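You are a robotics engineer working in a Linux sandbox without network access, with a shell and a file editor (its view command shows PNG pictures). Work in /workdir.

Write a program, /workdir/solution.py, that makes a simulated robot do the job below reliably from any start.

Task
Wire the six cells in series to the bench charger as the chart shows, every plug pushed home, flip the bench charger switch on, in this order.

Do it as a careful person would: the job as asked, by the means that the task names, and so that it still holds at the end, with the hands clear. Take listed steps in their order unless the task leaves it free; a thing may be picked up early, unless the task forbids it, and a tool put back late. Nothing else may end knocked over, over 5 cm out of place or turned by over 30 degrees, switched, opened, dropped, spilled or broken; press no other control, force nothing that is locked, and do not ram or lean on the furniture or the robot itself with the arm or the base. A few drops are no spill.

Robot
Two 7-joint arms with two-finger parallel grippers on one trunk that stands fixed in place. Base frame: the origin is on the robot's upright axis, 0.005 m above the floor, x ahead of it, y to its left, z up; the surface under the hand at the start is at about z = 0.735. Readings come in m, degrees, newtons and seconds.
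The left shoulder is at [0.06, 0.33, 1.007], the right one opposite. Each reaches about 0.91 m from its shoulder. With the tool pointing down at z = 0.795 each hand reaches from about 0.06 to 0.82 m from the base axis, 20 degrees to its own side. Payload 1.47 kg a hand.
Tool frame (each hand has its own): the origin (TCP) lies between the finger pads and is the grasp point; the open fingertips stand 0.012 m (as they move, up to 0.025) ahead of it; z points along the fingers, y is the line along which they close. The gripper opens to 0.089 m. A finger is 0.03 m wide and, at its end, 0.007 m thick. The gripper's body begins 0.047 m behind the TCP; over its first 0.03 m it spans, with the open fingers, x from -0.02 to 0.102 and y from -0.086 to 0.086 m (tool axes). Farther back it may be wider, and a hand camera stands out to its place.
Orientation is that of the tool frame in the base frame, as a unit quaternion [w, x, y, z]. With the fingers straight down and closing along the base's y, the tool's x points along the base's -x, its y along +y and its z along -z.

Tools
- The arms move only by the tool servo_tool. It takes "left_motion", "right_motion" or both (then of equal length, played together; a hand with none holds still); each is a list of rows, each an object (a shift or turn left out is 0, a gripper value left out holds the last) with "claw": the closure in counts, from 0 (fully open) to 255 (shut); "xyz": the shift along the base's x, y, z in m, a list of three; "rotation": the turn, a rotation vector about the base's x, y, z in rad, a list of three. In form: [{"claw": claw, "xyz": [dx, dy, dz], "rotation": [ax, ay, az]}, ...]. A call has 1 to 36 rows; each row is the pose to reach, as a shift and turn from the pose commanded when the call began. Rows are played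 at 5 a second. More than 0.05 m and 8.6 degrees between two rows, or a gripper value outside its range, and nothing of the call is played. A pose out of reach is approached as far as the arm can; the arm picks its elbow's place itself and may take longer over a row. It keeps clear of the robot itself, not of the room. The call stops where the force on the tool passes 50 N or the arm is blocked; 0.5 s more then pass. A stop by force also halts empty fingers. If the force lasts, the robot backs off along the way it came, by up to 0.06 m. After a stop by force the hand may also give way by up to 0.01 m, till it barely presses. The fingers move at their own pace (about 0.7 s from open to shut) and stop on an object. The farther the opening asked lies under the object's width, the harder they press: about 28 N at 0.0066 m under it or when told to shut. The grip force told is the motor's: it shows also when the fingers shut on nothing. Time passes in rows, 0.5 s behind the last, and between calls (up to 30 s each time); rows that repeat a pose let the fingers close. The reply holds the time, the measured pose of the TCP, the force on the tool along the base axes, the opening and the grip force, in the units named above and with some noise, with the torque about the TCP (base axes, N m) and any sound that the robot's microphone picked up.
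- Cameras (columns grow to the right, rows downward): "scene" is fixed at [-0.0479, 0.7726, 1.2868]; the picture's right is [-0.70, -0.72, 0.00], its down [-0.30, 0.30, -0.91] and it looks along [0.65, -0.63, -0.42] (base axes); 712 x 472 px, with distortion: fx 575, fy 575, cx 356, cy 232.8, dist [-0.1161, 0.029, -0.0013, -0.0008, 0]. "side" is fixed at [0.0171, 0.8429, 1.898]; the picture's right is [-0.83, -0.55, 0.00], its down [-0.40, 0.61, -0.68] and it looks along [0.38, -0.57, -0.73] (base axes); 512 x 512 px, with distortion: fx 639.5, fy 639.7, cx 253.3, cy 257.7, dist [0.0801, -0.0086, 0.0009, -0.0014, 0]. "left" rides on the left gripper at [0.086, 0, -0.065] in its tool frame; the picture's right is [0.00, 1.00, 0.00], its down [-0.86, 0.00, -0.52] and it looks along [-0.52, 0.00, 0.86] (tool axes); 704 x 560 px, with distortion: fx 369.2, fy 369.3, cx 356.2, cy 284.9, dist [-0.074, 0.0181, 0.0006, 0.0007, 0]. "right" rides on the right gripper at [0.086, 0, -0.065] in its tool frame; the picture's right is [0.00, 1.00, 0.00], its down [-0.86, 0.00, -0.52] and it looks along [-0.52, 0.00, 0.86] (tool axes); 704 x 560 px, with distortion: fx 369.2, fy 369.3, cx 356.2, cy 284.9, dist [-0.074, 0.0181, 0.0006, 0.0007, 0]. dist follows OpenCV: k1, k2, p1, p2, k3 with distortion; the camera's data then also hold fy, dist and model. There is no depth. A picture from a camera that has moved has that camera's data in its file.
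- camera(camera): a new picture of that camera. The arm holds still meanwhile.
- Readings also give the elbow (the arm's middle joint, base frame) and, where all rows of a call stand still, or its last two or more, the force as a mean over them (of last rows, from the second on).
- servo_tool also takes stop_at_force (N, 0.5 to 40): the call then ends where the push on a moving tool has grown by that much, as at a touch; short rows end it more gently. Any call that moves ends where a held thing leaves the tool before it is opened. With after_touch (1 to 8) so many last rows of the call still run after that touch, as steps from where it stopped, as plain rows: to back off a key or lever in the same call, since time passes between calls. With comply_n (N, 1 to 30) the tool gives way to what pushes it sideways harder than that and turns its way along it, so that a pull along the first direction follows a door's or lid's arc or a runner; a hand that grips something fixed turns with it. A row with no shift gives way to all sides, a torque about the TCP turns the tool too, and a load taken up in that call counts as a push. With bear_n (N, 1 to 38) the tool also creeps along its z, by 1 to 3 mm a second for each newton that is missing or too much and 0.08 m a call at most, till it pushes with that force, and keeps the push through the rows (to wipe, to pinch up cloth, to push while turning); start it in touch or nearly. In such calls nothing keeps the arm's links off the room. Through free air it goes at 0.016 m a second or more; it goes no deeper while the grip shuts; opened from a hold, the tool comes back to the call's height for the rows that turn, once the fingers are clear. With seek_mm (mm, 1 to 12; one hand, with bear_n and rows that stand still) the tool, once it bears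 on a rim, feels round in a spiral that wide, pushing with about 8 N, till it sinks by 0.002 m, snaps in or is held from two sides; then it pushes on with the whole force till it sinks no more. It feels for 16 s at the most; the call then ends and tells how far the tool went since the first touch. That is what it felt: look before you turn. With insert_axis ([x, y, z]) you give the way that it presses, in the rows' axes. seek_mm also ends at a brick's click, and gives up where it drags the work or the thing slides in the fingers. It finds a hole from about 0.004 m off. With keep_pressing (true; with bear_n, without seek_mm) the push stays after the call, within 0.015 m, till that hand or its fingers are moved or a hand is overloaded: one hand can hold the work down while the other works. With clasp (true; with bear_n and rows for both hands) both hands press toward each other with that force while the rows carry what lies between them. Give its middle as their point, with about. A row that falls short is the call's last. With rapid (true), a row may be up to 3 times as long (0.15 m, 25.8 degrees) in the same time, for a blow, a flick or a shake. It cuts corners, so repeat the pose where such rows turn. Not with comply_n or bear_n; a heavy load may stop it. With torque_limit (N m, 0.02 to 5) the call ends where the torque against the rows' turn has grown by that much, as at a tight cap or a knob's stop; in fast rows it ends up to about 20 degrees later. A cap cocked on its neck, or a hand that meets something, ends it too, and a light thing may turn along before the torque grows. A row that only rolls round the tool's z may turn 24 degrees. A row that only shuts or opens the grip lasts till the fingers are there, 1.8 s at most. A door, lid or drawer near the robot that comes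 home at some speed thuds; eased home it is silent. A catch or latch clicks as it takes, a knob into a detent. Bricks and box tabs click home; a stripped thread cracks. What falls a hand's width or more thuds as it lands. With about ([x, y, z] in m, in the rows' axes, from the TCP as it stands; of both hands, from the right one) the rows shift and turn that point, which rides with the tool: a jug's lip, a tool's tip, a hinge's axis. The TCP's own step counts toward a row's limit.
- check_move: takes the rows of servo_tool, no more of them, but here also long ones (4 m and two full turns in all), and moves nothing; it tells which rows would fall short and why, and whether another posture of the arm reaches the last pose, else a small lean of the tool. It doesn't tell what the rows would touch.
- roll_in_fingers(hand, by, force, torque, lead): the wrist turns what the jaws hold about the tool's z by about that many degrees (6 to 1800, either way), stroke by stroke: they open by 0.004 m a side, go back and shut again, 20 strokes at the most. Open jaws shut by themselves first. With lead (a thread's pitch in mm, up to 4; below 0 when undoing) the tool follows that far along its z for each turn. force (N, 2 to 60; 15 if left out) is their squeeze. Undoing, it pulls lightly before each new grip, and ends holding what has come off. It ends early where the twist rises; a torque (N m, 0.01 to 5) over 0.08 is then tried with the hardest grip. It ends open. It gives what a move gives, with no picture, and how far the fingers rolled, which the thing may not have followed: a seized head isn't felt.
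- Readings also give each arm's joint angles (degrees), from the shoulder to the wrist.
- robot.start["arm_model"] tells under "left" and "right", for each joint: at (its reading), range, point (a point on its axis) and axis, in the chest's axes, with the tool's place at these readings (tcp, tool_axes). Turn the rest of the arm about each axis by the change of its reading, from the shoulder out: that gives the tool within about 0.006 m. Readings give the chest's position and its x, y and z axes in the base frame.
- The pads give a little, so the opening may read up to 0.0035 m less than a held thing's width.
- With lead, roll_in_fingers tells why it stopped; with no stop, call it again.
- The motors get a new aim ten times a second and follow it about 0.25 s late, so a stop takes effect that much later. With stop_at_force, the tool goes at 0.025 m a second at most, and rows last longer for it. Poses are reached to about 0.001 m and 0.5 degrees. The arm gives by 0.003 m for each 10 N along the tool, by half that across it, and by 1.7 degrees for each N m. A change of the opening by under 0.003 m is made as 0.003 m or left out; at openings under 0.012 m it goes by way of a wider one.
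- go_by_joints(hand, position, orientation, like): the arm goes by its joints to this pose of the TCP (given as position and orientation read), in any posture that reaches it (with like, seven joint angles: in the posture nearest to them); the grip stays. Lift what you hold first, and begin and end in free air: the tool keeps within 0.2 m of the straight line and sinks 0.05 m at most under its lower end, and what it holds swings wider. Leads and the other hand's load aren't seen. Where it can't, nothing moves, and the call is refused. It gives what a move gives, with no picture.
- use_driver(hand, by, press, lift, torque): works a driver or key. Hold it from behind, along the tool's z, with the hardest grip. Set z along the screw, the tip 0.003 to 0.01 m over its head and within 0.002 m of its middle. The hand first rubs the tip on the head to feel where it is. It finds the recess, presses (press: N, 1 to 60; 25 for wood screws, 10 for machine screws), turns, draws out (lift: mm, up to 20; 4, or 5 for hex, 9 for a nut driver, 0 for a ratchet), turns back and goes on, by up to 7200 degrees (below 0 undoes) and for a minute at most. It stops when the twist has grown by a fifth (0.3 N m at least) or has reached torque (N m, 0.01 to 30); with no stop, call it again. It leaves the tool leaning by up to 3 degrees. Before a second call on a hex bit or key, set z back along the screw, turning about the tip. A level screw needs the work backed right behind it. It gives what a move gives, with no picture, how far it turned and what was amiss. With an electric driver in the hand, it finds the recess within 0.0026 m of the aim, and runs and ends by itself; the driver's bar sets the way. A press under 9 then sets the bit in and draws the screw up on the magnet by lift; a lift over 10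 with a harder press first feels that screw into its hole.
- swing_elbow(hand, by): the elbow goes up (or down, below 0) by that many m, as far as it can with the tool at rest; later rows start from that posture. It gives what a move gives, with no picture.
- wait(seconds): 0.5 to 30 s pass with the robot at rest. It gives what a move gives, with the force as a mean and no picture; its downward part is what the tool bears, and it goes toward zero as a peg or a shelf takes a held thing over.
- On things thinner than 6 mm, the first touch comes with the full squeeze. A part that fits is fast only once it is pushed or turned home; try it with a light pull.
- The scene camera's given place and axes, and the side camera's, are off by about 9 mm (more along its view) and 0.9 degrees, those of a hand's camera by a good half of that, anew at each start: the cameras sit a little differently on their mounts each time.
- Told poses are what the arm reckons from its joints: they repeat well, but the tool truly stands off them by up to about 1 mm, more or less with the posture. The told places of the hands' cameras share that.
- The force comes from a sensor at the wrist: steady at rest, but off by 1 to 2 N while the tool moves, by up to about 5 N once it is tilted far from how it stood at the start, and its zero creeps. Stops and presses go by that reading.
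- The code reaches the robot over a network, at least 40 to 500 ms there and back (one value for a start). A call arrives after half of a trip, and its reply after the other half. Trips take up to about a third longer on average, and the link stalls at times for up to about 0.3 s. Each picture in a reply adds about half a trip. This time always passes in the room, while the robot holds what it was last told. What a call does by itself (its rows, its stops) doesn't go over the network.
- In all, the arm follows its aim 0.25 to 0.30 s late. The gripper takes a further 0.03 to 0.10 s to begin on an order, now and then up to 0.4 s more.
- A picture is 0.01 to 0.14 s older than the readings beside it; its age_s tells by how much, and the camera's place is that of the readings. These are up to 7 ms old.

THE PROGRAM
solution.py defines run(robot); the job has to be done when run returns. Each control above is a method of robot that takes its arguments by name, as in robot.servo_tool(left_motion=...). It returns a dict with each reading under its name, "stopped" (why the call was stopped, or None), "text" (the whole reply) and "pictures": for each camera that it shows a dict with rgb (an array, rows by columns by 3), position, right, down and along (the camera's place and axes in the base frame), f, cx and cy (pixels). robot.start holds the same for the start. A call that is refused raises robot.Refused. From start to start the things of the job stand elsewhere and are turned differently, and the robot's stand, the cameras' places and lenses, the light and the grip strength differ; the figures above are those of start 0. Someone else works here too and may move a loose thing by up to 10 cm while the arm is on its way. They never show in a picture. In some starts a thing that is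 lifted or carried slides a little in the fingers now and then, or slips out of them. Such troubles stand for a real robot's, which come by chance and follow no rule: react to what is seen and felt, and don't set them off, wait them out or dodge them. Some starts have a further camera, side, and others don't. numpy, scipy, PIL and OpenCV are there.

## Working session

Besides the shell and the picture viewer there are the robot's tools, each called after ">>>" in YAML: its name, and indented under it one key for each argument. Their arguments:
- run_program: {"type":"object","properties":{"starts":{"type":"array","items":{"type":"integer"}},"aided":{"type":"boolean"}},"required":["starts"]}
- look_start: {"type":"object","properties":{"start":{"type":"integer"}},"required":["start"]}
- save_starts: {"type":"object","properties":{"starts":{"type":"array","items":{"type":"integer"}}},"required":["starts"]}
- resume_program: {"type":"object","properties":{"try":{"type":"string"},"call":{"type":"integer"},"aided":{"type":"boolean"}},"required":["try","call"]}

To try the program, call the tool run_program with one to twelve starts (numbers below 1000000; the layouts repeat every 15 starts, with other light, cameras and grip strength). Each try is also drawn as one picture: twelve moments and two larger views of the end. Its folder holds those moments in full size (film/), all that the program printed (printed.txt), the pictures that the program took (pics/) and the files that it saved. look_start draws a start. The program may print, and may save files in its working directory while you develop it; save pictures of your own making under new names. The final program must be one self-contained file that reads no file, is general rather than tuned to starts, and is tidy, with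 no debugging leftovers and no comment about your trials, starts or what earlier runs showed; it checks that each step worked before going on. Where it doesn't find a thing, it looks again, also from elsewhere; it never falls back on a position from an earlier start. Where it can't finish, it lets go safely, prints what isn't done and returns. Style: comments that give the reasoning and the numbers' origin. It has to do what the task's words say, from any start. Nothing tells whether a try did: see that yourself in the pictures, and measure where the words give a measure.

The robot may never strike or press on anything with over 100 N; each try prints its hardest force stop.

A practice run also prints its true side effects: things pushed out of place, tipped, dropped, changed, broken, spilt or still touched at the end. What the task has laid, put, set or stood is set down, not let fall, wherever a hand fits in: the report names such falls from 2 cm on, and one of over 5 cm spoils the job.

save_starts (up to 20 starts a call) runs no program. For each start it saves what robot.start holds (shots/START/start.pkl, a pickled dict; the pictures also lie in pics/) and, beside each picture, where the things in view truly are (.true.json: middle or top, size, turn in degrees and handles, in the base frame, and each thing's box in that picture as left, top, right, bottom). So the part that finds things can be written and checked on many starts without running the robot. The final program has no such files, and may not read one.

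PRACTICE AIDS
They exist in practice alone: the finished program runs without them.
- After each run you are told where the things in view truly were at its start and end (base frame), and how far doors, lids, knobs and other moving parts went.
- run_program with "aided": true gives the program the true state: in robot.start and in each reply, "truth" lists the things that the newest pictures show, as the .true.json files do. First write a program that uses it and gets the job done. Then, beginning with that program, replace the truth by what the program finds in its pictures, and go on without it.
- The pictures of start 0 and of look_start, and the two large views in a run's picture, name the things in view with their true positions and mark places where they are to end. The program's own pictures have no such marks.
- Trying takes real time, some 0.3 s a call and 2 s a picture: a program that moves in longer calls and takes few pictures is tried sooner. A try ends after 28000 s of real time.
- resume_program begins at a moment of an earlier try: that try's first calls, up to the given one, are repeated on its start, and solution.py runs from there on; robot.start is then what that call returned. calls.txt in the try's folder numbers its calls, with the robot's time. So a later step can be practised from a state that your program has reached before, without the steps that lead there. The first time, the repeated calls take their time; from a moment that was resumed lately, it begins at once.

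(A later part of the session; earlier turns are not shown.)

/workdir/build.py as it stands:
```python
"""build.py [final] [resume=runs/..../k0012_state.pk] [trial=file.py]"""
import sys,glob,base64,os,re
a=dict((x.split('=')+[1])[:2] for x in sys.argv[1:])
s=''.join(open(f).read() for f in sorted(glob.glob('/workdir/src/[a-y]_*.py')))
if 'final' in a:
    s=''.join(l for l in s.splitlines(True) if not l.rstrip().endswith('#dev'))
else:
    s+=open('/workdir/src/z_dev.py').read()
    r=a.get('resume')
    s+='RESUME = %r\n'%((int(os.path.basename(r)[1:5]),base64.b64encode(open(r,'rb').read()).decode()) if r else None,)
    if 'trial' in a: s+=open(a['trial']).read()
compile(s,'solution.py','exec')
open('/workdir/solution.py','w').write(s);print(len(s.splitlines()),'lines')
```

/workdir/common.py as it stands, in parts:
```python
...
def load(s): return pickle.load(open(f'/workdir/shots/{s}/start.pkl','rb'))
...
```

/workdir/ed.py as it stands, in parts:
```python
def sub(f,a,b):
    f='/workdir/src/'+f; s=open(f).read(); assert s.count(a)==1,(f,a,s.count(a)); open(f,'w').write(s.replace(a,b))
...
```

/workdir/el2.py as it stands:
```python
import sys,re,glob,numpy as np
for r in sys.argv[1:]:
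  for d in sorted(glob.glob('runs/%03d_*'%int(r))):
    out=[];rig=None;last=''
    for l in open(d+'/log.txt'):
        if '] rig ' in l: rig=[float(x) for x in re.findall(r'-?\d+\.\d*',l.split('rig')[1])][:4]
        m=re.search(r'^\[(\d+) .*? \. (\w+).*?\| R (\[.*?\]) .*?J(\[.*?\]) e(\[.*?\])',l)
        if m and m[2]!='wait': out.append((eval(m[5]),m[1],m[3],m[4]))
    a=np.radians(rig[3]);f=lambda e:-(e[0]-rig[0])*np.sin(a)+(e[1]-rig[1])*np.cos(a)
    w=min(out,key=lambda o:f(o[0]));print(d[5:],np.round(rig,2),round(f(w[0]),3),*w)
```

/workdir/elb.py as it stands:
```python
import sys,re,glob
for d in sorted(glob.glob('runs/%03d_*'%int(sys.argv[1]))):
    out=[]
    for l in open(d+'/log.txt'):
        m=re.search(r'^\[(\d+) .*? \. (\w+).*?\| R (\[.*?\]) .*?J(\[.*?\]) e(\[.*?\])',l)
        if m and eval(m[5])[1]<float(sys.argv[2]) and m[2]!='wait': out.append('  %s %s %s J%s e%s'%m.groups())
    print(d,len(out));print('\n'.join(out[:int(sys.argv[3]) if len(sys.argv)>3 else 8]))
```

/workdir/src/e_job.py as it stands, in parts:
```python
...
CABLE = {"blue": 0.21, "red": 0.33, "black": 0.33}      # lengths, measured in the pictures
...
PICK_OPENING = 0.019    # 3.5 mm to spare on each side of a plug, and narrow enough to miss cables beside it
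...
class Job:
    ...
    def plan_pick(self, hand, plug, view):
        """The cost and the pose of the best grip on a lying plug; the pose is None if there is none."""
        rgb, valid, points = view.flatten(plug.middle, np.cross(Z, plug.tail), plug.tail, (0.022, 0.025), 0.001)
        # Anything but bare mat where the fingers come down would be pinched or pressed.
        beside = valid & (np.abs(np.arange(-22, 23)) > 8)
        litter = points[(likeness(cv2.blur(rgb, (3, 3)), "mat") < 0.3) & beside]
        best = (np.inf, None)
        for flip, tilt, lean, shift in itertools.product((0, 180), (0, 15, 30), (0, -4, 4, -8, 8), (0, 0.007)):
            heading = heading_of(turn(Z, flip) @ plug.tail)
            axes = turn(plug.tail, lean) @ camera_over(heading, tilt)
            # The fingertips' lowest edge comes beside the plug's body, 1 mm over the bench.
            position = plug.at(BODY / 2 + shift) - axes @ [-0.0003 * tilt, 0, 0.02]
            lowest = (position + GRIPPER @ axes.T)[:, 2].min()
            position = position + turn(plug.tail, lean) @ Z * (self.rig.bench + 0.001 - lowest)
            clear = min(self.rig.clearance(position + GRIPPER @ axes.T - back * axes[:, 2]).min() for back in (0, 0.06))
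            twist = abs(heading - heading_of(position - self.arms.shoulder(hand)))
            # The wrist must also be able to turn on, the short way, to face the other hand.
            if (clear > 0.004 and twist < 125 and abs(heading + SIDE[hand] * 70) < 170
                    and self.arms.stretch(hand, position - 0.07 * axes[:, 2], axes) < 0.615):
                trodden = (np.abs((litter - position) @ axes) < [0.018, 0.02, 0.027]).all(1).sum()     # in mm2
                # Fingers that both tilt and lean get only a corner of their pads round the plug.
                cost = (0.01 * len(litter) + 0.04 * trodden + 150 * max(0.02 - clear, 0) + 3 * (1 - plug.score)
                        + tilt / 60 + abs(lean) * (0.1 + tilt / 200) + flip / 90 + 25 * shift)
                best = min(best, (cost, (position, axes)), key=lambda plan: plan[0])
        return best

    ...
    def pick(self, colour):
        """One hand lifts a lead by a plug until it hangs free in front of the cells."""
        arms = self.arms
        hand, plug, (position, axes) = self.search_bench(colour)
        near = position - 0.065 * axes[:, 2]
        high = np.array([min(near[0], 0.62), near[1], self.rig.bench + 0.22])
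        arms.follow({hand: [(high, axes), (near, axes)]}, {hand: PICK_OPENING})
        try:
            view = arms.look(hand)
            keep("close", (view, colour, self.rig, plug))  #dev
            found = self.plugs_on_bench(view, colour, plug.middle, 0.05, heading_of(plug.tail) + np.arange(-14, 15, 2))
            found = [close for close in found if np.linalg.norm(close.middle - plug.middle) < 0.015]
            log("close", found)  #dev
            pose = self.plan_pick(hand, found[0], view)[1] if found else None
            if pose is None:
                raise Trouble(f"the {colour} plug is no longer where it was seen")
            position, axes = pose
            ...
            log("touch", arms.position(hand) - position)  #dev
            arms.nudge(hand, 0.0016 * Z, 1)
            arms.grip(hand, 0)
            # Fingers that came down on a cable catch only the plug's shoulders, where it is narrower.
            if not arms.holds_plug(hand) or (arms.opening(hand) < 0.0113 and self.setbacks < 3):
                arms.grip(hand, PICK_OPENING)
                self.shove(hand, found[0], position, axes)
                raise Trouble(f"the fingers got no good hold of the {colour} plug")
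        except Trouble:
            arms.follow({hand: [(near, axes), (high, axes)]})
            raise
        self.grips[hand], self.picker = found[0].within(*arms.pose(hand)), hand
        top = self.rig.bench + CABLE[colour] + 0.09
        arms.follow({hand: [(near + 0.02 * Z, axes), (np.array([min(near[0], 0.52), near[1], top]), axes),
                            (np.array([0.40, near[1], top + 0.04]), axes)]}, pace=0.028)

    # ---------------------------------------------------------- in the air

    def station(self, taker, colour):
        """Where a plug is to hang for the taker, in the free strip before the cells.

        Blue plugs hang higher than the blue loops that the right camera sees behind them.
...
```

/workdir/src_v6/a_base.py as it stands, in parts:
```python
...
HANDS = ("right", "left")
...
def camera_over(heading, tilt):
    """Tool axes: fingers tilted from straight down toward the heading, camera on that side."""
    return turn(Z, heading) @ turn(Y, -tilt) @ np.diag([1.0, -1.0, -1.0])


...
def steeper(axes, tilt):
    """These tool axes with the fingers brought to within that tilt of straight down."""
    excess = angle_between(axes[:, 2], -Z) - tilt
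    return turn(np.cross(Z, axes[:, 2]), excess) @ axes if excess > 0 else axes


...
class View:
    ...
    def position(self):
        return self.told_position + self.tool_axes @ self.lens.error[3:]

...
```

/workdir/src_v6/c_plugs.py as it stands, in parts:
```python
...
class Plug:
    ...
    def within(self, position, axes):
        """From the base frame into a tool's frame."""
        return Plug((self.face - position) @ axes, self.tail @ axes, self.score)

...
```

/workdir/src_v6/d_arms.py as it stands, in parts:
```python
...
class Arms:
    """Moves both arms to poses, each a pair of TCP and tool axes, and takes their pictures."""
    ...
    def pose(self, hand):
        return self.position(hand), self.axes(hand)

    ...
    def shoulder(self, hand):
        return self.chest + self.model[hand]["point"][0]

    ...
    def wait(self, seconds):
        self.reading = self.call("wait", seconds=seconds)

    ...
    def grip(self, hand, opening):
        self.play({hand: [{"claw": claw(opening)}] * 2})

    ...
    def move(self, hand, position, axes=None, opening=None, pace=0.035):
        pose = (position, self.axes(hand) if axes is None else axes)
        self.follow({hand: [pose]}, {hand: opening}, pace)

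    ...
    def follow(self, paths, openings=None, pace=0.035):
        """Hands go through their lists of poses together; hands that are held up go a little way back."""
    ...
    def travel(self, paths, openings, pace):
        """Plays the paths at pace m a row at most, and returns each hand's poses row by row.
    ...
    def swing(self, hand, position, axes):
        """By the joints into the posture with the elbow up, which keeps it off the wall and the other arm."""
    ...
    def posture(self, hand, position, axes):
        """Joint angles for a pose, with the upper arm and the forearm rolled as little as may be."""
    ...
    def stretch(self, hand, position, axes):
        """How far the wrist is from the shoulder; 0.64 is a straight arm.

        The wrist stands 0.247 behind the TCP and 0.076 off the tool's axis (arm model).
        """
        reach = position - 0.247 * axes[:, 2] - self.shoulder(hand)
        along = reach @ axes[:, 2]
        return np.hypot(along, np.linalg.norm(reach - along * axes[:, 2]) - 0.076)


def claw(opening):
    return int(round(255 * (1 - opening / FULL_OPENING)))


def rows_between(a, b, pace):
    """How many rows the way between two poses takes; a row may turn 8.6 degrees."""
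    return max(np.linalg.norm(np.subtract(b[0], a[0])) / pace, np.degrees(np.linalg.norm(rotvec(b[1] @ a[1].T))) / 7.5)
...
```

```bash
cd /workdir && ls runs | grep -E '^04[12]' ; grep -n -E "\| R|plans|close|touch|TROUBLE" runs/042_*137*/log.txt | sed -n '12,80p' | cut -c1-260
```

```text
041_start122
041_start124
041_start137
041_start17
041_start19
041_start32
041_start34
041_start47
041_start49
041_start62
042_start122
042_start137
042_start17
042_start32
042_start62
26:[25 35]   . wait {'seconds': 0.5} 1s | R [0.4996,-0.0801,0.9996] F[0.1,-0.2,-0.3] op 0.0888/0 J[30,2,1,110,-3,64,-148] e[0.12,-0.3,1.3] | L [0.3794,0.3392,1.0999] F[-0.5,-0.3,-0.4] op 0.0888/0 J[-2,-48,0,140,1,68,-2] e[-0.12,0.32,1.24]
28:[27 37]   . go_by  1s | R [0.5198,0.0602,0.9999] F[0.1,-0.4,-0.1] op 0.0888/0 J[40,8,6,113,-42,37,-110] e[0.13,-0.27,1.29]
29:[28 38]   . wait {'seconds': 0.5} 1s | R [0.52,0.0599,1.0002] F[0.1,-0.2,0.1] op 0.0888/0 J[40,8,6,113,-42,37,-110] e[0.13,-0.27,1.29] | L [0.3794,0.3393,1.0999] F[-0.8,0.1,-0.2] op 0.0888/0 J[-2,-48,0,140,1,68,-2] e[-0.12,0.32,1.24]
31:[30 39]   . go_by  1s | R [0.5802,-0.0599,0.9607] F[-0.1,-0.5,-0.3] op 0.0888/0 J[30,6,-1,122,-45,25,-114] e[0.13,-0.29,1.29]
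32:[31 40]   . wait {'seconds': 0.5} 1s | R [0.58,-0.0602,0.9602] F[0.0,-0.2,-0.2] op 0.0888/0 J[31,6,-1,122,-45,25,-113] e[0.13,-0.29,1.29] | L [0.3792,0.3395,1.0999] F[-0.5,0.1,0.0] op 0.0888/0 J[-2,-48,0,140,1,68,-2] e[-0.12,0.32,1.24]
37:[33 47]   . go_by  5s | R [0.5499,-0.2789,1.05] F[0.4,0.0,-0.1] op 0.0888/0 J[7,-17,0,131,-6,38,10] e[0.03,-0.33,1.3]
38:[34 48]   . servo  1s | R [0.5499,-0.2788,1.0502] F[0.4,-0.1,0.0] op 0.0888/0 J[7,-17,0,131,-5,38,10] e[0.03,-0.33,1.3]
40:[35 48] plans [(inf, Plug([ 0.545  -0.2468  0.7378], [1. 0. 0.], 0.96)), (2.04, Plug([ 0.546  -0.2888  0.7378], [1. 0. 0.], 0.94))]
41:[36 52]   . servo  3s | R [0.5608,-0.301,0.8236] F[0.1,-0.2,-0.1] op 0.0189/0 J[6,18,-5,120,14,43,-10] e[0.2,-0.32,1.27]
43:[37 52] close [Plug([ 0.545  -0.2908  0.7378], [0.998 0.07  0.   ], 0.93)]
44:[38 54]   . servo  2s | R [0.5606,-0.2931,0.7725] F[0.2,-0.2,-0.1] op 0.0189/0 J[5,24,-3,121,16,37,-14] e[0.23,-0.32,1.25]
45:[39 56]   . servo {'stop_at_force': 4} 4s | R [0.5608,-0.2934,0.7614] F[-0.6,-0.3,1.2] op 0.0189/0 J[5,26,-3,120,16,36,-15] e[0.23,-0.32,1.25] STOPPED stopped in row 9 (right hand): the force on the tool changed by as much as was asked; the commanded pose n
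46:[39 56] touch [ 0.0006 -0.0006  0.002 ]
47:[40 57]   . servo  2s | R [0.5604,-0.2932,0.7621] F[-0.3,-0.3,-0.1] op 0.0189/0 J[5,25,-3,120,16,36,-15] e[0.23,-0.32,1.25]
48:[41 58]   . servo  2s | R [0.561,-0.2923,0.7623] F[-0.2,-0.2,0.0] op 0.0105/28 J[5,25,-3,120,16,36,-15] e[0.23,-0.32,1.25]
49:[42 59]   . servo  2s | R [0.561,-0.2923,0.7623] F[-0.1,-0.3,-0.1] op 0.0191/0 J[5,25,-3,120,16,36,-15] e[0.23,-0.32,1.25]
50:[43 61]   . servo  2s | R [0.5599,-0.2935,0.7894] F[-0.1,-0.2,-0.2] op 0.0191/0 J[5,22,-4,120,14,39,-13] e[0.22,-0.32,1.26]
51:[44 63]   . servo  2s | R [0.4972,-0.2968,0.7919] F[-0.2,0.2,0.0] op 0.0000/21 J[5,12,-3,134,15,35,-14] e[0.17,-0.32,1.28]
52:[45 66]   . servo {'stop_at_force': 4} 3s | R [0.497,-0.2967,0.7611] F[-0.2,-0.1,0.1] op 0.0000/21 J[5,17,-2,135,17,30,-16] e[0.19,-0.32,1.27]
53:[46 68]   . servo {'stop_at_force': 4} 7s | R [0.5348,-0.2946,0.7623] F[-0.3,-0.1,-0.1] op 0.0000/21 J[5,22,-2,126,16,33,-15] e[0.22,-0.32,1.26] STOPPED stopped in row 10 (right hand): the force on the tool changed by as much as was asked; the commanded pos
54:[47 71]   . servo  3s | R [0.561,-0.3006,0.9511] F[-0.1,-0.3,-0.5] op 0.0000/21 J[5,7,-5,111,10,63,-8] e[0.15,-0.33,1.29]
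55:[47 71] TROUBLE the fingers got no good hold of the red plug
59:[51 72]   . wait {'seconds': 0.5} 1s | R [0.5609,-0.3005,0.9509] F[-0.2,-0.2,-0.6] op 0.0000/21 J[5,7,-5,111,10,63,-8] e[0.15,-0.33,1.29] | L [0.3792,0.3394,1.0999] F[-0.5,0.2,-0.2] op 0.0888/0 J[-2,-48,0,140,1,68,-2] e[-0.12,0.32,1.24]
60:[52 74]   . servo  1s | R [0.5609,-0.3005,0.9509] F[-0.1,-0.2,-0.5] op 0.0399/0 J[5,7,-5,111,10,63,-8] e[0.15,-0.33,1.29]
61:[53 76]   . servo  1s | R [0.5616,-0.3073,1.0008] F[0.1,0.0,-0.4] op 0.0399/0 J[4,6,-5,105,9,71,-8] e[0.14,-0.33,1.29]
62:[54 77]   . servo  1s | R [0.5003,-0.3074,1.0312] F[0.4,0.0,-0.1] op 0.0399/0 J[4,-7,-5,114,8,74,-7] e[0.08,-0.33,1.3]
66:[57 83]   . go_by  1s | R [0.5499,-0.2791,1.0504] F[0.0,-0.2,-0.1] op 0.0399/0 J[4,-17,2,131,-4,38,10] e[0.02,-0.33,1.3]
67:[58 85]   . servo  2s | R [0.5498,-0.2791,1.0503] F[-0.1,-0.2,-0.1] op 0.0888/0 J[4,-17,2,131,-4,38,10] e[0.02,-0.33,1.3]
69:[59 85] plans [(1.93, Plug([ 0.55   -0.2868  0.7378], [1. 0. 0.], 0.98)), (inf, Plug([ 0.545  -0.2468  0.7378], [1. 0. 0.], 0.97))]
70:[60 89]   . servo  3s | R [0.5654,-0.2988,0.8237] F[0.1,-0.4,0.0] op 0.0185/0 J[3,18,-2,119,13,44,-8] e[0.2,-0.32,1.27]
72:[61 89] close [Plug([ 0.549  -0.2868  0.7378], [1. 0. 0.], 0.95)]
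73:[62 91]   . servo  2s | R [0.5684,-0.2866,0.7744] F[0.1,-0.2,0.0] op 0.0185/0 J[13,22,-4,143,12,-14,-4] e[0.21,-0.3,1.26]
74:[63 94]   . servo {'stop_at_force': 4} 2s | R [0.5689,-0.2865,0.7601] F[0.0,-0.3,-0.1] op 0.0185/0 J[11,25,-3,142,12,-16,-3] e[0.23,-0.3,1.25] STOPPED stopped in row 10 (right hand): the force on the tool changed by as much as was asked; the commanded pose 
75:[63 94] touch [ 0.0001  0.0003 -0.0014]
76:[64 95]   . servo  1s | R [0.5689,-0.2866,0.761] F[-0.1,-0.2,-0.1] op 0.0185/0 J[11,24,-3,142,12,-16,-3] e[0.23,-0.3,1.25]
77:[65 96]   . servo  2s | R [0.5689,-0.2866,0.7609] F[0.0,-0.3,-0.1] op 0.0120/28 J[11,24,-3,142,12,-16,-3] e[0.23,-0.3,1.25]
78:[66 101]   . servo  12s | R [0.5073,-0.2903,1.15] F[0.1,-0.5,-0.6] op 0.0120/28 J[40,-31,-25,123,-25,58,22] e[-0.01,-0.42,1.28] STOPPED stopped in row 18 (right hand): the arm was blocked (forearm on something outside); the commanded pose is now the measure
79:[67 103]   . servo  5s | R [0.5298,-0.2988,1.0853] F[0.1,0.0,-0.4] op 0.0120/28 J[39,-27,-29,131,-25,45,22] e[0.0,-0.41,1.29] >> hardest press of base,trunk or arm so far: 82 N >> stops so far: 1
80:[67 103] TROUBLE a move of the right hand fell short (stopped in row 18 (right hand): the arm was blocked (forearm on something outside); the commanded pose is now the measured one)
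84:[71 105]   . wait {'seconds': 0.5} 2s | R [0.5298,-0.2988,1.0856] F[0.1,-0.1,-0.4] op 0.0120/28 J[39,-27,-29,131,-25,45,22] e[0.0,-0.41,1.29] | L [0.4991,0.3404,1.0999] F[-0.8,0.4,-0.1] op 0.0403/0 J[-2,-17,0,116,0,69,-2] e[0.02,0.33,1.3] >> hardest press o
```

```bash
cd /workdir && python el2.py 40 41 42 | cut -c1-200; cat kin.py; python - <<'E'
import pickle,glob
s=pickle.load(open(sorted(glob.glob('shots/*/start.pkl'))[0],'rb'))
m=s['arm_model']['right']
for k,v in m.items(): print(k,v)
E
```

```text
040_start124 [0.63 0.02 0.83 1.78] -0.438 [0.04, -0.44, 1.28] 109 [0.4002,-0.2226,1.0284] [63,-30,-36,129,-18,77,-1]
040_start125 [ 0.62  0.12  0.84 -0.88] -0.5 [-0.0, -0.37, 1.29] 63 [0.3999,-0.232,1.0329] [24,-24,-7,130,-3,75,-16]
040_start126 [0.65 0.12 0.84 5.48] -0.433 [0.06, -0.37, 1.3] 446 [0.4998,-0.2,1.0431] [47,-15,-27,121,-11,61,-159]
040_start127 [ 0.64 -0.    0.83 -2.23] -0.392 [0.25, -0.38, 1.23] 273 [0.6381,-0.441,0.7674] [-19,32,14,122,48,-4,-57]
040_start128 [0.68 0.06 0.84 5.05] -0.375 [0.04, -0.37, 1.3] 173 [0.3939,0.0063,1.0125] [58,-18,-5,139,-48,38,-104]
040_start129 [0.66 0.08 0.84 9.12] -0.434 [0.32, -0.41, 1.13] 257 [0.7243,-0.3916,0.7729] [-22,56,27,71,-25,59,-111]
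040_start130 [0.64 0.17 0.84 3.42] -0.504 [-0.09, -0.38, 1.26] 44 [0.3999,-0.2268,1.2019] [16,-42,-4,125,9,69,-22]
040_start131 [ 0.63  0.04  0.84 -4.6 ] -0.454 [0.05, -0.37, 1.3] 322 [0.4618,-0.1619,0.9509] [48,-17,-20,142,-30,41,-120]
040_start132 [0.66 0.03 0.84 6.48] -0.343 [0.31, -0.35, 1.17] 260 [0.7487,-0.4086,0.7816] [-4,47,-5,84,13,35,-26]
040_start133 [ 0.66 -0.02  0.85 -6.03] -0.412 [0.04, -0.37, 1.3] 84 [0.4194,-0.0404,0.9707] [55,-18,-11,145,-55,30,-101]
040_start134 [ 0.6   0.02  0.83 -0.25] -0.41 [0.03, -0.39, 1.3] 355 [0.4422,-0.1815,0.9378] [48,-21,-22,147,-35,40,-116]
040_start137 [ 0.65  0.06  0.83 -6.33] -0.503 [-0.12, -0.36, 1.24] 69 [0.3993,-0.2985,1.1918] [8,-47,-4,130,2,67,7]
041_start122 [ 0.65  0.06  0.84 -6.19] -0.468 [0.01, -0.34, 1.3] 42 [0.3996,-0.3015,1.2039] [6,-20,-5,98,6,103,1]
041_start124 [0.63 0.02 0.83 1.76] -0.454 [-0.08, -0.46, 1.23] 43 [0.4005,-0.3282,1.1987] [38,-51,-18,126,-27,75,26]
041_start137 [ 0.65  0.06  0.83 -6.32] -0.473 [-0.12, -0.33, 1.24] 1 [0.38,-0.3398,1.0999] [-1,-47,0,140,0,68,-2]
041_start17 [ 0.65  0.06  0.84 -6.24] -0.476 [-0.06, -0.34, 1.28] 65 [0.3991,-0.303,1.207] [6,-33,0,112,-2,87,6]
041_start19 [0.63 0.02 0.84 1.67] -0.339 [0.04, -0.34, 1.3] 18 [0.5001,-0.1005,1.0598] [28,-14,1,125,-8,45,19]
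041_start32 [ 0.65  0.06  0.83 -6.23] -0.473 [-0.12, -0.33, 1.24] 1 [0.38,-0.3398,1.0996] [-2,-48,0,140,0,68,-2]
041_start34 [0.63 0.02 0.84 1.65] -0.339 [0.04, -0.34, 1.3] 18 [0.5001,-0.0991,1.0598] [28,-14,1,125,-8,46,19]
041_start47 [ 0.65  0.06  0.83 -6.23] -0.476 [-0.06, -0.34, 1.28] 68 [0.4001,-0.3039,1.1988] [5,-34,0,113,-1,85,5]
041_start49 [0.63 0.02 0.83 1.76] -0.339 [0.04, -0.34, 1.3] 18 [0.4993,-0.1008,1.0598] [28,-14,1,126,-8,45,19]
041_start62 [ 0.65  0.06  0.83 -6.2 ] -0.47 [0.0, -0.34, 1.3] 44 [0.4001,-0.3009,1.1908] [4,-22,-4,102,7,100,0]
042_start122 [ 0.65  0.06  0.84 -6.18] -0.469 [0.0, -0.34, 1.3] 93 [0.4002,-0.301,1.2035] [4,-21,-4,99,7,102,2]
042_start137 [ 0.65  0.06  0.83 -6.33] -0.551 [-0.01, -0.42, 1.28] 66 [0.5073,-0.2903,1.15] [40,-31,-25,123,-25,58,22]
042_start17 [ 0.65  0.06  0.84 -6.24] -0.476 [-0.06, -0.34, 1.28] 68 [0.4002,-0.3038,1.2087] [4,-33,1,111,-1,87,5]
042_start32 [ 0.65  0.06  0.83 -6.25] -0.47 [0.0, -0.34, 1.3] 67 [0.3996,-0.3014,1.1943] [4,-22,-4,101,7,100,4]
042_start62 [ 0.65  0.06  0.83 -6.18] -0.476 [-0.06, -0.34, 1.28] 69 [0.4,-0.3031,1.1907] [4,-34,1,115,-1,84,5]
from lib0 import *
from common import load
M=load(0)['arm_model']
def chain(m,q):
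    R=np.eye(3);t=np.zeros(3);P=[]
    for a,p,d in zip(m['axis'],m['point'],np.radians(np.array(q)-m['at'])):
        P.append(R@p+t+[0,0,1.007])
        r=cv2.Rodrigues(np.array(a)*d)[0]; t=t+R@(p-r@p); R=R@r
    return np.array(P)
def swivel(m,q):
    P=chain(m,q);a=P[5]-P[0];a/=np.linalg.norm(a);l=np.cross([0,0,1],a);l/=np.linalg.norm(l);u=np.cross(a,l);e=P[3]-P[0]
    return np.degrees(np.arctan2(e@l,e@u))
def iks(h,p,R,sw):
    m=M[h];sg=1 if h=='right' else -1
    d=np.array(p)-0.2*R[:,2]-m['point'][0]
    q=np.array([sg*np.degrees(np.arctan2(d[1],d[0])),10,0,110,0,40,180])
    for s in np.linspace(0,sw,4):
        def f(q):
            a,b=fk(m,q); return np.r_[(a-p)*1000,Rot.from_matrix(b@R.T).as_rotvec()*300,swivel(m,q)-s]
        r=least_squares(f,q);q=r.x
    return q,r.cost
def low(head,t): return Rz(head)@Ry(-t)@np.diag([-1.,1,-1])
if __name__=='__main__':
  for h,p,hs in [('right',(0.67,-0.09,0.865),(0,15,60)),('right',(0.58,-0.12,0.865),(0,15,60)),('right',(0.58,0.215,0.865),(10,25,70)),('right',(0.42,0.05,0.88),(10,30,80)),('right',(0.42,0.05,1.0),(10,30,80)),('right',(0.42,-0.02,0.95),(10,30,80)),
               ('left',(0.67,0.215,0.865),(10,-30,-70)),('left',(0.56,0.2,0.865),(10,-30,-60)),('left',(0.58,-0.01,0.865),(0,-30,-65)),('left',(0.42,0.0,0.95),(-10,-65,-80))]:
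    for a in hs:
        print(h,p,a,' | '.join('%d:%s%s'%(sw,np.round(q[3:]).astype(int),'!' if c>1 else '') for sw in (-20,0,20) for q,c in [iks(h,np.array(p),low(a,33),sw)]))
at [35.74, -8.4, 2.29, 89.89, 0.19, 98.35, -142.1]
range [[-175.0, 175.0], [-116.0, 118.0], [-175.0, 175.0], [-3.0, 181.0], [-175.0, 175.0], [-95.0, 178.0], [-175.0, 175.0]]
point [[0.06, -0.33, 0.0], [0.06, -0.33, 0.0], [0.0253, -0.355, 0.2899], [0.0662, -0.323, 0.2975], [0.3236, -0.1209, 0.4248], [0.3236, -0.1209, 0.4248], [0.3838, -0.0741, 0.328]]
axis [[0.0, 0.0, 1.0], [-0.5841, 0.8117, 0.0], [-0.1185, -0.0853, 0.9893], [-0.6157, 0.7879, -0.0058], [0.7788, 0.6096, 0.1478], [-0.6161, 0.7877, -0.0025], [0.0037, -0.0003, -1.0]]
slides [False, False, False, False, False, False, False]
tcp [0.3844, -0.0741, 0.1782]
tool_axes [[-1.0, -0.0023, -0.0037], [-0.0023, 1.0, -0.0003], [0.0037, -0.0003, -1.0]]
```

```bash
cd /workdir && cat mb.py ed.py; cat > tr_elb.py <<'E'
def trial(robot):
    for by in (0.1, 0.1, -0.03, 0.1):
        r = robot.swing_elbow(hand="right", by=by)
        print(r["t"], r["right_position"], r["right_joint angles"], r["right_elbow"], r["stopped"])
E
python build.py trial=tr_elb.py; sed -n 64,70p runs/042_start137/calls.txt | cut -c1-150
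```

```text
"""mb.py trial.py RUN:START:CALL ...: one dev build that resumes from whichever of these moments it is started at"""
import sys,os,re,base64,subprocess
subprocess.run(['python','build.py','trial='+sys.argv[1]])
R={}
for x in sys.argv[2:]:
    r,s,c=x.split(':');d='runs/%03d_start%s'%(int(r),s)
    t=float(re.search(r'\[%s (\d+)\] CHECKPOINT'%c,open(d+'/log.txt').read())[1])
    R[t]=(int(c),base64.b64encode(open(d+'/k%04d_state.pk'%int(c),'rb').read()).decode())
print(sorted(R))
open('solution.py','a').write('''
RESUMES = %r
_run2 = run
def run(robot):
    global RESUME
    RESUME = RESUMES[min(RESUMES, key=lambda t: abs(t - robot.start["t"]))]
    _run2(robot)
'''%R)
def sub(f,a,b):
    f='/workdir/src/'+f; s=open(f).read(); assert s.count(a)==1,(f,a,s.count(a)); open(f,'w').write(s.replace(a,b))
def between(f,a,b,new):
    f='/workdir/src/'+f; s=open(f).read(); i=s.index(a); j=s.index(b,i) if b else len(s); open(f,'w').write(s[:i]+new+s[j:])
A,B,C,D,E='a_base.py b_rig.py c_plugs.py d_arms.py e_job.py'.split()
1571 lines
64 94.7 s servo_tool
65 95.9 s servo_tool
66 101.0 s servo_tool
67 103.1 s servo_tool
68 103.2 s camera
69 103.3 s camera
70 103.5 s camera
```

>>> resume_program:
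  try: "042_start137"
  call: 67

```text
start 137: the program ran to its end; ended at 108 s after 4 calls; force stops 0; side effects: st red b is still touched; picture: runs/043_start137/film.png
truly, at the start (base frame, m): blue lead middle [0.64, 0.281, 0.734]; blue plug middle [0.556, 0.286, 0.737], turned -79.0 degrees; blue plug middle [0.563, 0.245, 0.737], turned -79.0 degrees; blue lead middle [0.568, 0.355, 0.734]; blue plug middle [0.497, 0.4, 0.737], turned -108.0 degrees; blue plug middle [0.484, 0.36, 0.737], turned -108.0 degrees; blue lead middle [0.742, 0.384, 0.734]; blue plug middle [0.693, 0.434, 0.737], turned -126.0 degrees; blue plug middle [0.669, 0.4, 0.737], turned -126.0 degrees; blue lead middle [0.811, 0.221, 0.734]; blue plug middle [0.747, 0.277, 0.737], turned -116.0 degrees; blue plug middle [0.728, 0.239, 0.737], turned -116.0 degrees; blue lead middle [0.856, 0.378, 0.734]; blue plug middle [0.772, 0.372, 0.737], turned -71.0 degrees; blue plug middle [0.785, 0.332, 0.737], turned -72.0 degrees; red lead middle [0.669, -0.264, 0.734]
truly, at the end (base frame, m): blue lead middle [0.64, 0.281, 0.734]; blue plug middle [0.556, 0.286, 0.737], turned -79.0 degrees; blue plug middle [0.563, 0.245, 0.737], turned -79.0 degrees; blue lead middle [0.568, 0.355, 0.734]; blue plug middle [0.497, 0.4, 0.737], turned -108.0 degrees; blue plug middle [0.484, 0.36, 0.737], turned -108.0 degrees; blue lead middle [0.742, 0.384, 0.734]; blue plug middle [0.693, 0.434, 0.737], turned -126.0 degrees; blue plug middle [0.669, 0.4, 0.737], turned -126.0 degrees; blue lead middle [0.811, 0.221, 0.734]; blue plug middle [0.747, 0.277, 0.737], turned -116.0 degrees; blue plug middle [0.728, 0.239, 0.737], turned -116.0 degrees; blue lead middle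 [0.856, 0.378, 0.734]; blue plug middle [0.772, 0.372, 0.737], turned -71.0 degrees; blue plug middle [0.785, 0.332, 0.737], turned -72.0 degrees; red lead middle [0.615, -0.322, 0.935]
104.2 [0.5291, -0.2986, 1.0859] [26.8, -24.9, -19.1, 131.4, -17.2, 43.2, 16.9] [-0.0019, -0.381, 1.294] None
105.1 [0.5291, -0.2987, 1.086] [26.8, -24.9, -19.2, 131.5, -17.2, 43.2, 16.9] [-0.0019, -0.381, 1.294] None
107.2 [0.5301, -0.3013, 1.0848] [42.1, -27.8, -32.0, 130.7, -27.5, 45.8, 24.1] [0.0061, -0.4161, 1.2872] stopped (right hand): the arm was blocked (forearm on something outside); the commanded pose is now the measured one
108.3 [0.5302, -0.3011, 1.0847] [32.6, -25.6, -24.3, 131.2, -21.2, 43.9, 19.5] [0.0009, -0.393, 1.2919] None
calls 4 sim 108.3 real 123
```

```bash
cd /workdir && cat > tr_elb.py <<'E'
def trial(robot):
    arms = Arms.__new__(Arms); arms.robot = robot; arms.sounds = []; arms.strain = {h: np.zeros(3) for h in HANDS}
    arms.wait(0.5)
    h = "right"
    p, a = arms.pose(h); like = arms.reading["right_joint angles"]
    arms.grip(h, 0.019)
    def show(tag): print(tag, np.round(arms.position(h), 2).tolist(), np.round(arms.reading["right_joint angles"]).astype(int).tolist(), round(arms.reading["right_elbow"][1], 3), arms.reading["stopped"] or "")
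    near = p - 0.065 * a[:, 2] + 0.02 * Z
    arms.move(h, near, a); show("near"); like = arms.reading["right_joint angles"]
    def back():
        arms.reading = robot.go_by_joints(hand=h, position=[float(c) for c in near], orientation=np.roll(Rotation.from_matrix(a).as_quat(), 1).tolist(), like=like); show("back")
    top = np.array([0.52, near[1], 1.155])
    for k in (1, 2, 3):
        arms.travel({h: [(near + (top - near) * k / 5, a)]}, {}, 0.028); show("A%d" % k)
    back()
    up = steeper(a, 0)
    arms.travel({h: [(near + (top - near) * 0.4, up)]}, {}, 0.028); show("C")
    arms.travel({h: [(top, up), (top + [-0.12, 0, 0.04], up)]}, {}, 0.028); show("C top")
E
python build.py trial=tr_elb.py; sed -n 73,82p src/a_base.py
```

```text
1585 lines

def steeper(axes, tilt):
    """These tool axes with the fingers brought to within that tilt of straight down."""
    excess = angle_between(axes[:, 2], -Z) - tilt
    return turn(np.cross(Z, axes[:, 2]), excess) @ axes if excess > 0 else axes


def fit_rigid(model, seen):
    """The turn about z and the shift that lay the model's points best on the seen ones."""
    a, b = model - model.mean(0), seen - seen.mean(0)
```

>>> resume_program:
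  try: "042_start137"
  call: 65

```text
start 137: the program ran to its end; ended at 115 s after 9 calls; force stops 0; side effects: none; picture: runs/044_start137/film.png
truly, at the start (base frame, m): blue lead middle [0.64, 0.281, 0.734]; blue plug middle [0.556, 0.286, 0.737], turned -79.0 degrees; blue plug middle [0.563, 0.245, 0.737], turned -79.0 degrees; blue lead middle [0.568, 0.355, 0.734]; blue plug middle [0.497, 0.4, 0.737], turned -108.0 degrees; blue plug middle [0.484, 0.36, 0.737], turned -108.0 degrees; blue lead middle [0.742, 0.384, 0.734]; blue plug middle [0.693, 0.434, 0.737], turned -126.0 degrees; blue plug middle [0.669, 0.4, 0.737], turned -126.0 degrees; blue lead middle [0.811, 0.221, 0.734]; blue plug middle [0.747, 0.277, 0.737], turned -116.0 degrees; blue plug middle [0.728, 0.239, 0.737], turned -116.0 degrees; blue lead middle [0.856, 0.378, 0.734]; blue plug middle [0.772, 0.372, 0.737], turned -71.0 degrees; blue plug middle [0.785, 0.332, 0.737], turned -72.0 degrees; red lead middle [0.669, -0.264, 0.734]
truly, at the end (base frame, m): blue lead middle [0.64, 0.281, 0.734]; blue plug middle [0.556, 0.286, 0.737], turned -79.0 degrees; blue plug middle [0.563, 0.245, 0.737], turned -79.0 degrees; blue lead middle [0.568, 0.355, 0.734]; blue plug middle [0.497, 0.4, 0.737], turned -108.0 degrees; blue plug middle [0.484, 0.36, 0.737], turned -108.0 degrees; blue lead middle [0.742, 0.384, 0.734]; blue plug middle [0.693, 0.434, 0.737], turned -126.0 degrees; blue plug middle [0.669, 0.4, 0.737], turned -126.0 degrees; blue lead middle [0.811, 0.221, 0.734]; blue plug middle [0.747, 0.277, 0.737], turned -116.0 degrees; blue plug middle [0.728, 0.239, 0.737], turned -116.0 degrees; blue lead middle [0.856, 0.378,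 0.734]; blue plug middle [0.772, 0.372, 0.737], turned -71.0 degrees; blue plug middle [0.785, 0.332, 0.737], turned -72.0 degrees; red lead middle [0.671, -0.262, 0.734]
near [0.54, -0.29, 0.84] [47, 7, -37, 150, 18, -5, -8] -0.295 
A1 [0.53, -0.29, 0.9] [126, 13, -116, 148, 31, 9, -17] -0.269 
A2 [0.53, -0.29, 0.97] [135, 24, -128, 144, 35, 25, -19] -0.237 
A3 [0.53, -0.29, 1.03] [136, 30, -134, 138, 33, 38, -18] -0.222 
back [0.54, -0.29, 0.84] [43, 7, -32, 150, 22, -5, -11] -0.297 
C [0.53, -0.29, 0.96] [100, -10, -91, 117, -12, 64, 15] -0.374 
C top [0.42, -0.29, 1.19] [75, -29, -45, 97, -21, 104, 28] -0.448 stopped in row 14 (right hand): the arm was blocked (forearm on something outside); the commanded pose is now the measured one
calls 9 sim 114.9 real 111
```

```bash
cd /workdir && python elb.py 40 -0.375 6 | cut -c1-130; python elb.py 21 -0.385 4 | cut -c1-130
```

```text
runs/040_start124 2
  92 servo [0.4,-0.3295,1.1987] J[32,-49,-16,127,-23,74,22] e[-0.09,-0.44,1.24]
  109 servo [0.4002,-0.2226,1.0284] J[63,-30,-36,129,-18,77,-1] e[0.04,-0.44,1.28]
runs/040_start125 0

runs/040_start126 0

runs/040_start127 3
  273 servo [0.6381,-0.441,0.7674] J[-19,32,14,122,48,-4,-57] e[0.25,-0.38,1.23]
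  274 servo [0.638,-0.4408,0.7696] J[-18,32,13,122,48,-3,-57] e[0.25,-0.38,1.23]
  275 servo [0.6379,-0.4407,0.7697] J[-19,32,14,122,48,-4,-57] e[0.25,-0.38,1.23]
runs/040_start128 0

runs/040_start129 6
  254 servo [0.7225,-0.3921,0.7854] J[-23,54,27,72,-25,60,-111] e[0.31,-0.41,1.14]
  255 servo [0.7225,-0.3922,0.7856] J[-23,54,27,72,-25,60,-111] e[0.31,-0.41,1.14]
  256 servo [0.7243,-0.3923,0.787] J[-23,54,27,71,-25,60,-111] e[0.31,-0.41,1.14]
  257 servo [0.7243,-0.3916,0.7729] J[-22,56,27,71,-25,59,-111] e[0.32,-0.41,1.13]
  258 servo [0.7242,-0.3917,0.7753] J[-22,55,27,71,-25,59,-111] e[0.32,-0.41,1.14]
  259 servo [0.7242,-0.3921,0.7752] J[-22,55,27,71,-25,60,-111] e[0.32,-0.41,1.14]
runs/040_start130 1
  44 servo [0.3999,-0.2268,1.2019] J[16,-42,-4,125,9,69,-22] e[-0.09,-0.38,1.26]
runs/040_start131 0

runs/040_start132 0

runs/040_start133 0

runs/040_start134 1
  355 servo [0.4422,-0.1815,0.9378] J[48,-21,-22,147,-35,40,-116] e[0.03,-0.39,1.3]
runs/040_start137 0

runs/021_start114 6
  266 servo [0.7225,-0.3906,0.7639] J[-22,56,26,72,-25,58,-110] e[0.32,-0.41,1.13]
  267 servo [0.7231,-0.3901,0.7649] J[-22,56,26,72,-25,58,-110] e[0.32,-0.41,1.13]
  268 servo [0.7232,-0.3914,0.7638] J[-22,56,26,72,-26,58,-111] e[0.32,-0.41,1.13]
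  269 servo [0.7233,-0.3914,0.757] J[-22,57,26,72,-26,57,-111] e[0.32,-0.41,1.13]
runs/021_start115 0

runs/021_start116 0

runs/021_start117 0

runs/021_start118 0

runs/021_start119 1
  346 servo [0.4428,-0.1822,0.9444] J[48,-22,-21,146,-34,42,-116] e[0.03,-0.39,1.3]
runs/021_start120 0

runs/021_start121 0

runs/021_start122 0

runs/021_start123 0
```

```bash
cd /workdir && python - <<'E'
from ed import *
sub(D,'''        return np.hypot(along, np.linalg.norm(reach - along * axes[:, 2]) - 0.076)
''','''        return np.hypot(along, np.linalg.norm(reach - along * axes[:, 2]) - 0.076)

    def bend(self, hand, position, axes):
        """Roughly the wrist's bend, as a line fitted to the arm model; tool and forearm are 0.6 long.

        Near 0 the wrist locks, and a straight move throws the elbow out sideways.
        """
        return 200 * (np.linalg.norm(position - 0.6 * axes[:, 2] - self.shoulder(hand)) - 0.43)
''')
sub(E,'''                        + tilt / 60 + abs(lean) * (0.1 + tilt / 200) + flip / 90 + 25 * shift)
''','''                        + tilt / 60 + abs(lean) * (0.1 + tilt / 200) + flip / 90 + 25 * shift
                        + 0.1 * max(10 - self.arms.bend(hand, position, axes), 0))
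''')
sub(E,'''        arms.follow({hand: [(high, axes), (near, axes)]}, {hand: PICK_OPENING})
        try:
''','''        arms.swing(hand, high, axes)
        arms.move(hand, near, axes, opening=PICK_OPENING)
        try:
''')
sub(E,'''        except Trouble:
            arms.follow({hand: [(near, axes), (high, axes)]})
            raise
        self.grips[hand], self.picker = found[0].within(*arms.pose(hand)), hand
        top = self.rig.bench + CABLE[colour] + 0.09
        arms.follow({hand: [(near + 0.02 * Z, axes), (np.array([min(near[0], 0.52), near[1], top]), axes),
                            (np.array([0.40, near[1], top + 0.04]), axes)]}, pace=0.028)
''','''            self.grips[hand], self.picker = found[0].within(*arms.pose(hand)), hand
        finally:
            arms.move(hand, near + 0.02 * Z, axes, pace=0.028)
            # If it rose straight with slanting fingers, the arm would fold and put its elbow to the wall.
            axes = steeper(axes, 10)
            arms.swing(hand, high, axes)
        top = self.rig.bench + CABLE[colour] + 0.09
        arms.follow({hand: [(np.array([min(near[0], 0.52), near[1], top]), axes),
                            (np.array([0.40, near[1], top + 0.04]), axes)]}, pace=0.028)
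''')
E
python build.py; cat dev.py; cat > t_b.py <<'E'
from dev import *
from common import load
class R: start=load(0)
arms=Arms(R); rng=np.random.default_rng(0); o=[]
for k in range(120):
    p=np.array([rng.uniform(0.42,0.78),rng.uniform(-0.45,-0.1),0.76]); h=rng.uniform(-110,110); t=rng.choice([0,15,30])
    a=camera_over(h,t)
    if arms.stretch('right',p,a)>0.615: continue
    q=arms.posture('right',p,a); o.append((arms.bend('right',p,a),q[5],q[4],q[2],t,h))
o=np.array(sorted(o)); print(np.round(o[:40:2])); print(np.round(o[40::8]))
E
python t_b.py
```

```text
1578 lines
import glob,pickle,json,time,sys,os
import numpy as np, cv2
np.set_printoptions(precision=4,suppress=True,linewidth=180)
def log(*a): print(*a)
for f in sorted(glob.glob('/workdir/src/[a-y]_*.py')): exec(compile(open(f).read(),f,'exec'))
from common import sheet,load
def views_of(d,lens=None):
    lens=lens or {h:Lens() for h in HANDS};V={}
    for f in sorted(glob.glob(d+'/p0*.pkl')):
        r=pickle.load(open(f,'rb'));h=list(r['pictures'])[0]
        if h in HANDS: V[int(os.path.basename(f)[1:4])]=View(r['pictures'][h],lens[h],r.get('state',{}).get(h+'_opening',0.089)); V[int(os.path.basename(f)[1:4])].r=r
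    return V,lens
def draw(v,plug,holder=None,half=110,k=2,gamma=0.7):
    c=v.project(plug.at(0.01));u0,v0=(c-half).astype(int)
    M=np.array([[k,0,-k*u0],[0,k,-k*v0]],float)
    o=cv2.warpAffine((255*(v.rgb.clip(0,255)/255)**gamma).astype(np.uint8),M,(2*half*k,2*half*k),flags=cv2.INTER_CUBIC)
    P,N=outline(plug,v);px=v.project(P);ok=v.shows(px,2)&~behind_fingers(P,v,holder)
    for p,g in zip(px,ok): cv2.circle(o,tuple(np.round((p-[u0,v0])*k*16).astype(int).tolist()),16,(255,255,0) if g else (255,0,255),-1,cv2.LINE_AA,4)
    return o
def keep(*a): pass
class _U(pickle.Unpickler):
    def persistent_load(self,p): return globals()[p[1]] if p[0]=='class' else cv2.imdecode(np.frombuffer(p[1],np.uint8),1)
def kept(f): return _U(open(f,'rb')).load()
def u8(a,g=1): return (255*(np.clip(a,0,255)/255)**g).astype(np.uint8)
[[-26. -29.  30.  -2.  30. -15.]
 [-20. -23.  44.  -4.  30. -18.]
 [ -8.  22.  88.   1.  30.  54.]
 [ -6.   9.  86.   3.  30.  26.]
 [ -3.  14.  81.   3.  30.  46.]
 [ -2.   8.  47.   2.  15.  48.]
 [  2.  11.  44.   2.  15.  18.]
 [  5.   1. -12.  -8.  30.  -7.]
 [  7.  18.  67.   5.  30.  59.]
 [ 10.  14.  57.   6.  30.  41.]
 [ 15.  23.   0.   0.   0. 108.]
 [ 16.  18.  32.   3.  15.  38.]
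 [ 19.  28.  33.   1.  15. 105.]
 [ 19.  38.  53.   1.  30.  82.]
 [ 20.  37.  54.   2.  30.  94.]
 [ 20.  31.  30.   1.  15.  84.]
 [ 24.  40. -50.  -2.  30. -95.]
 [ 25.  28. -50.  -5.  30. -29.]
 [ 26.  32. -52.  -4.  30. -54.]
 [ 27.  22. -27.  -5.  30.  -9.]]
[[  32.   24.    9.    1.   15.   19.]
 [  36.   33.    0.    0.    0.   34.]
 [  41.   36.    0.    0.    0.   64.]
 [  44.   38.    0.    0.    0. -101.]
 [  48.   48.   39.    3.   30.   91.]
 [  52.   43.   16.    2.   15.   46.]
 [  54.   50.  -36.   -4.   30.  -57.]
 [  60.   50.    0.    0.    0.   71.]
 [  66.   57.    0.    0.    0.   -3.]]
```

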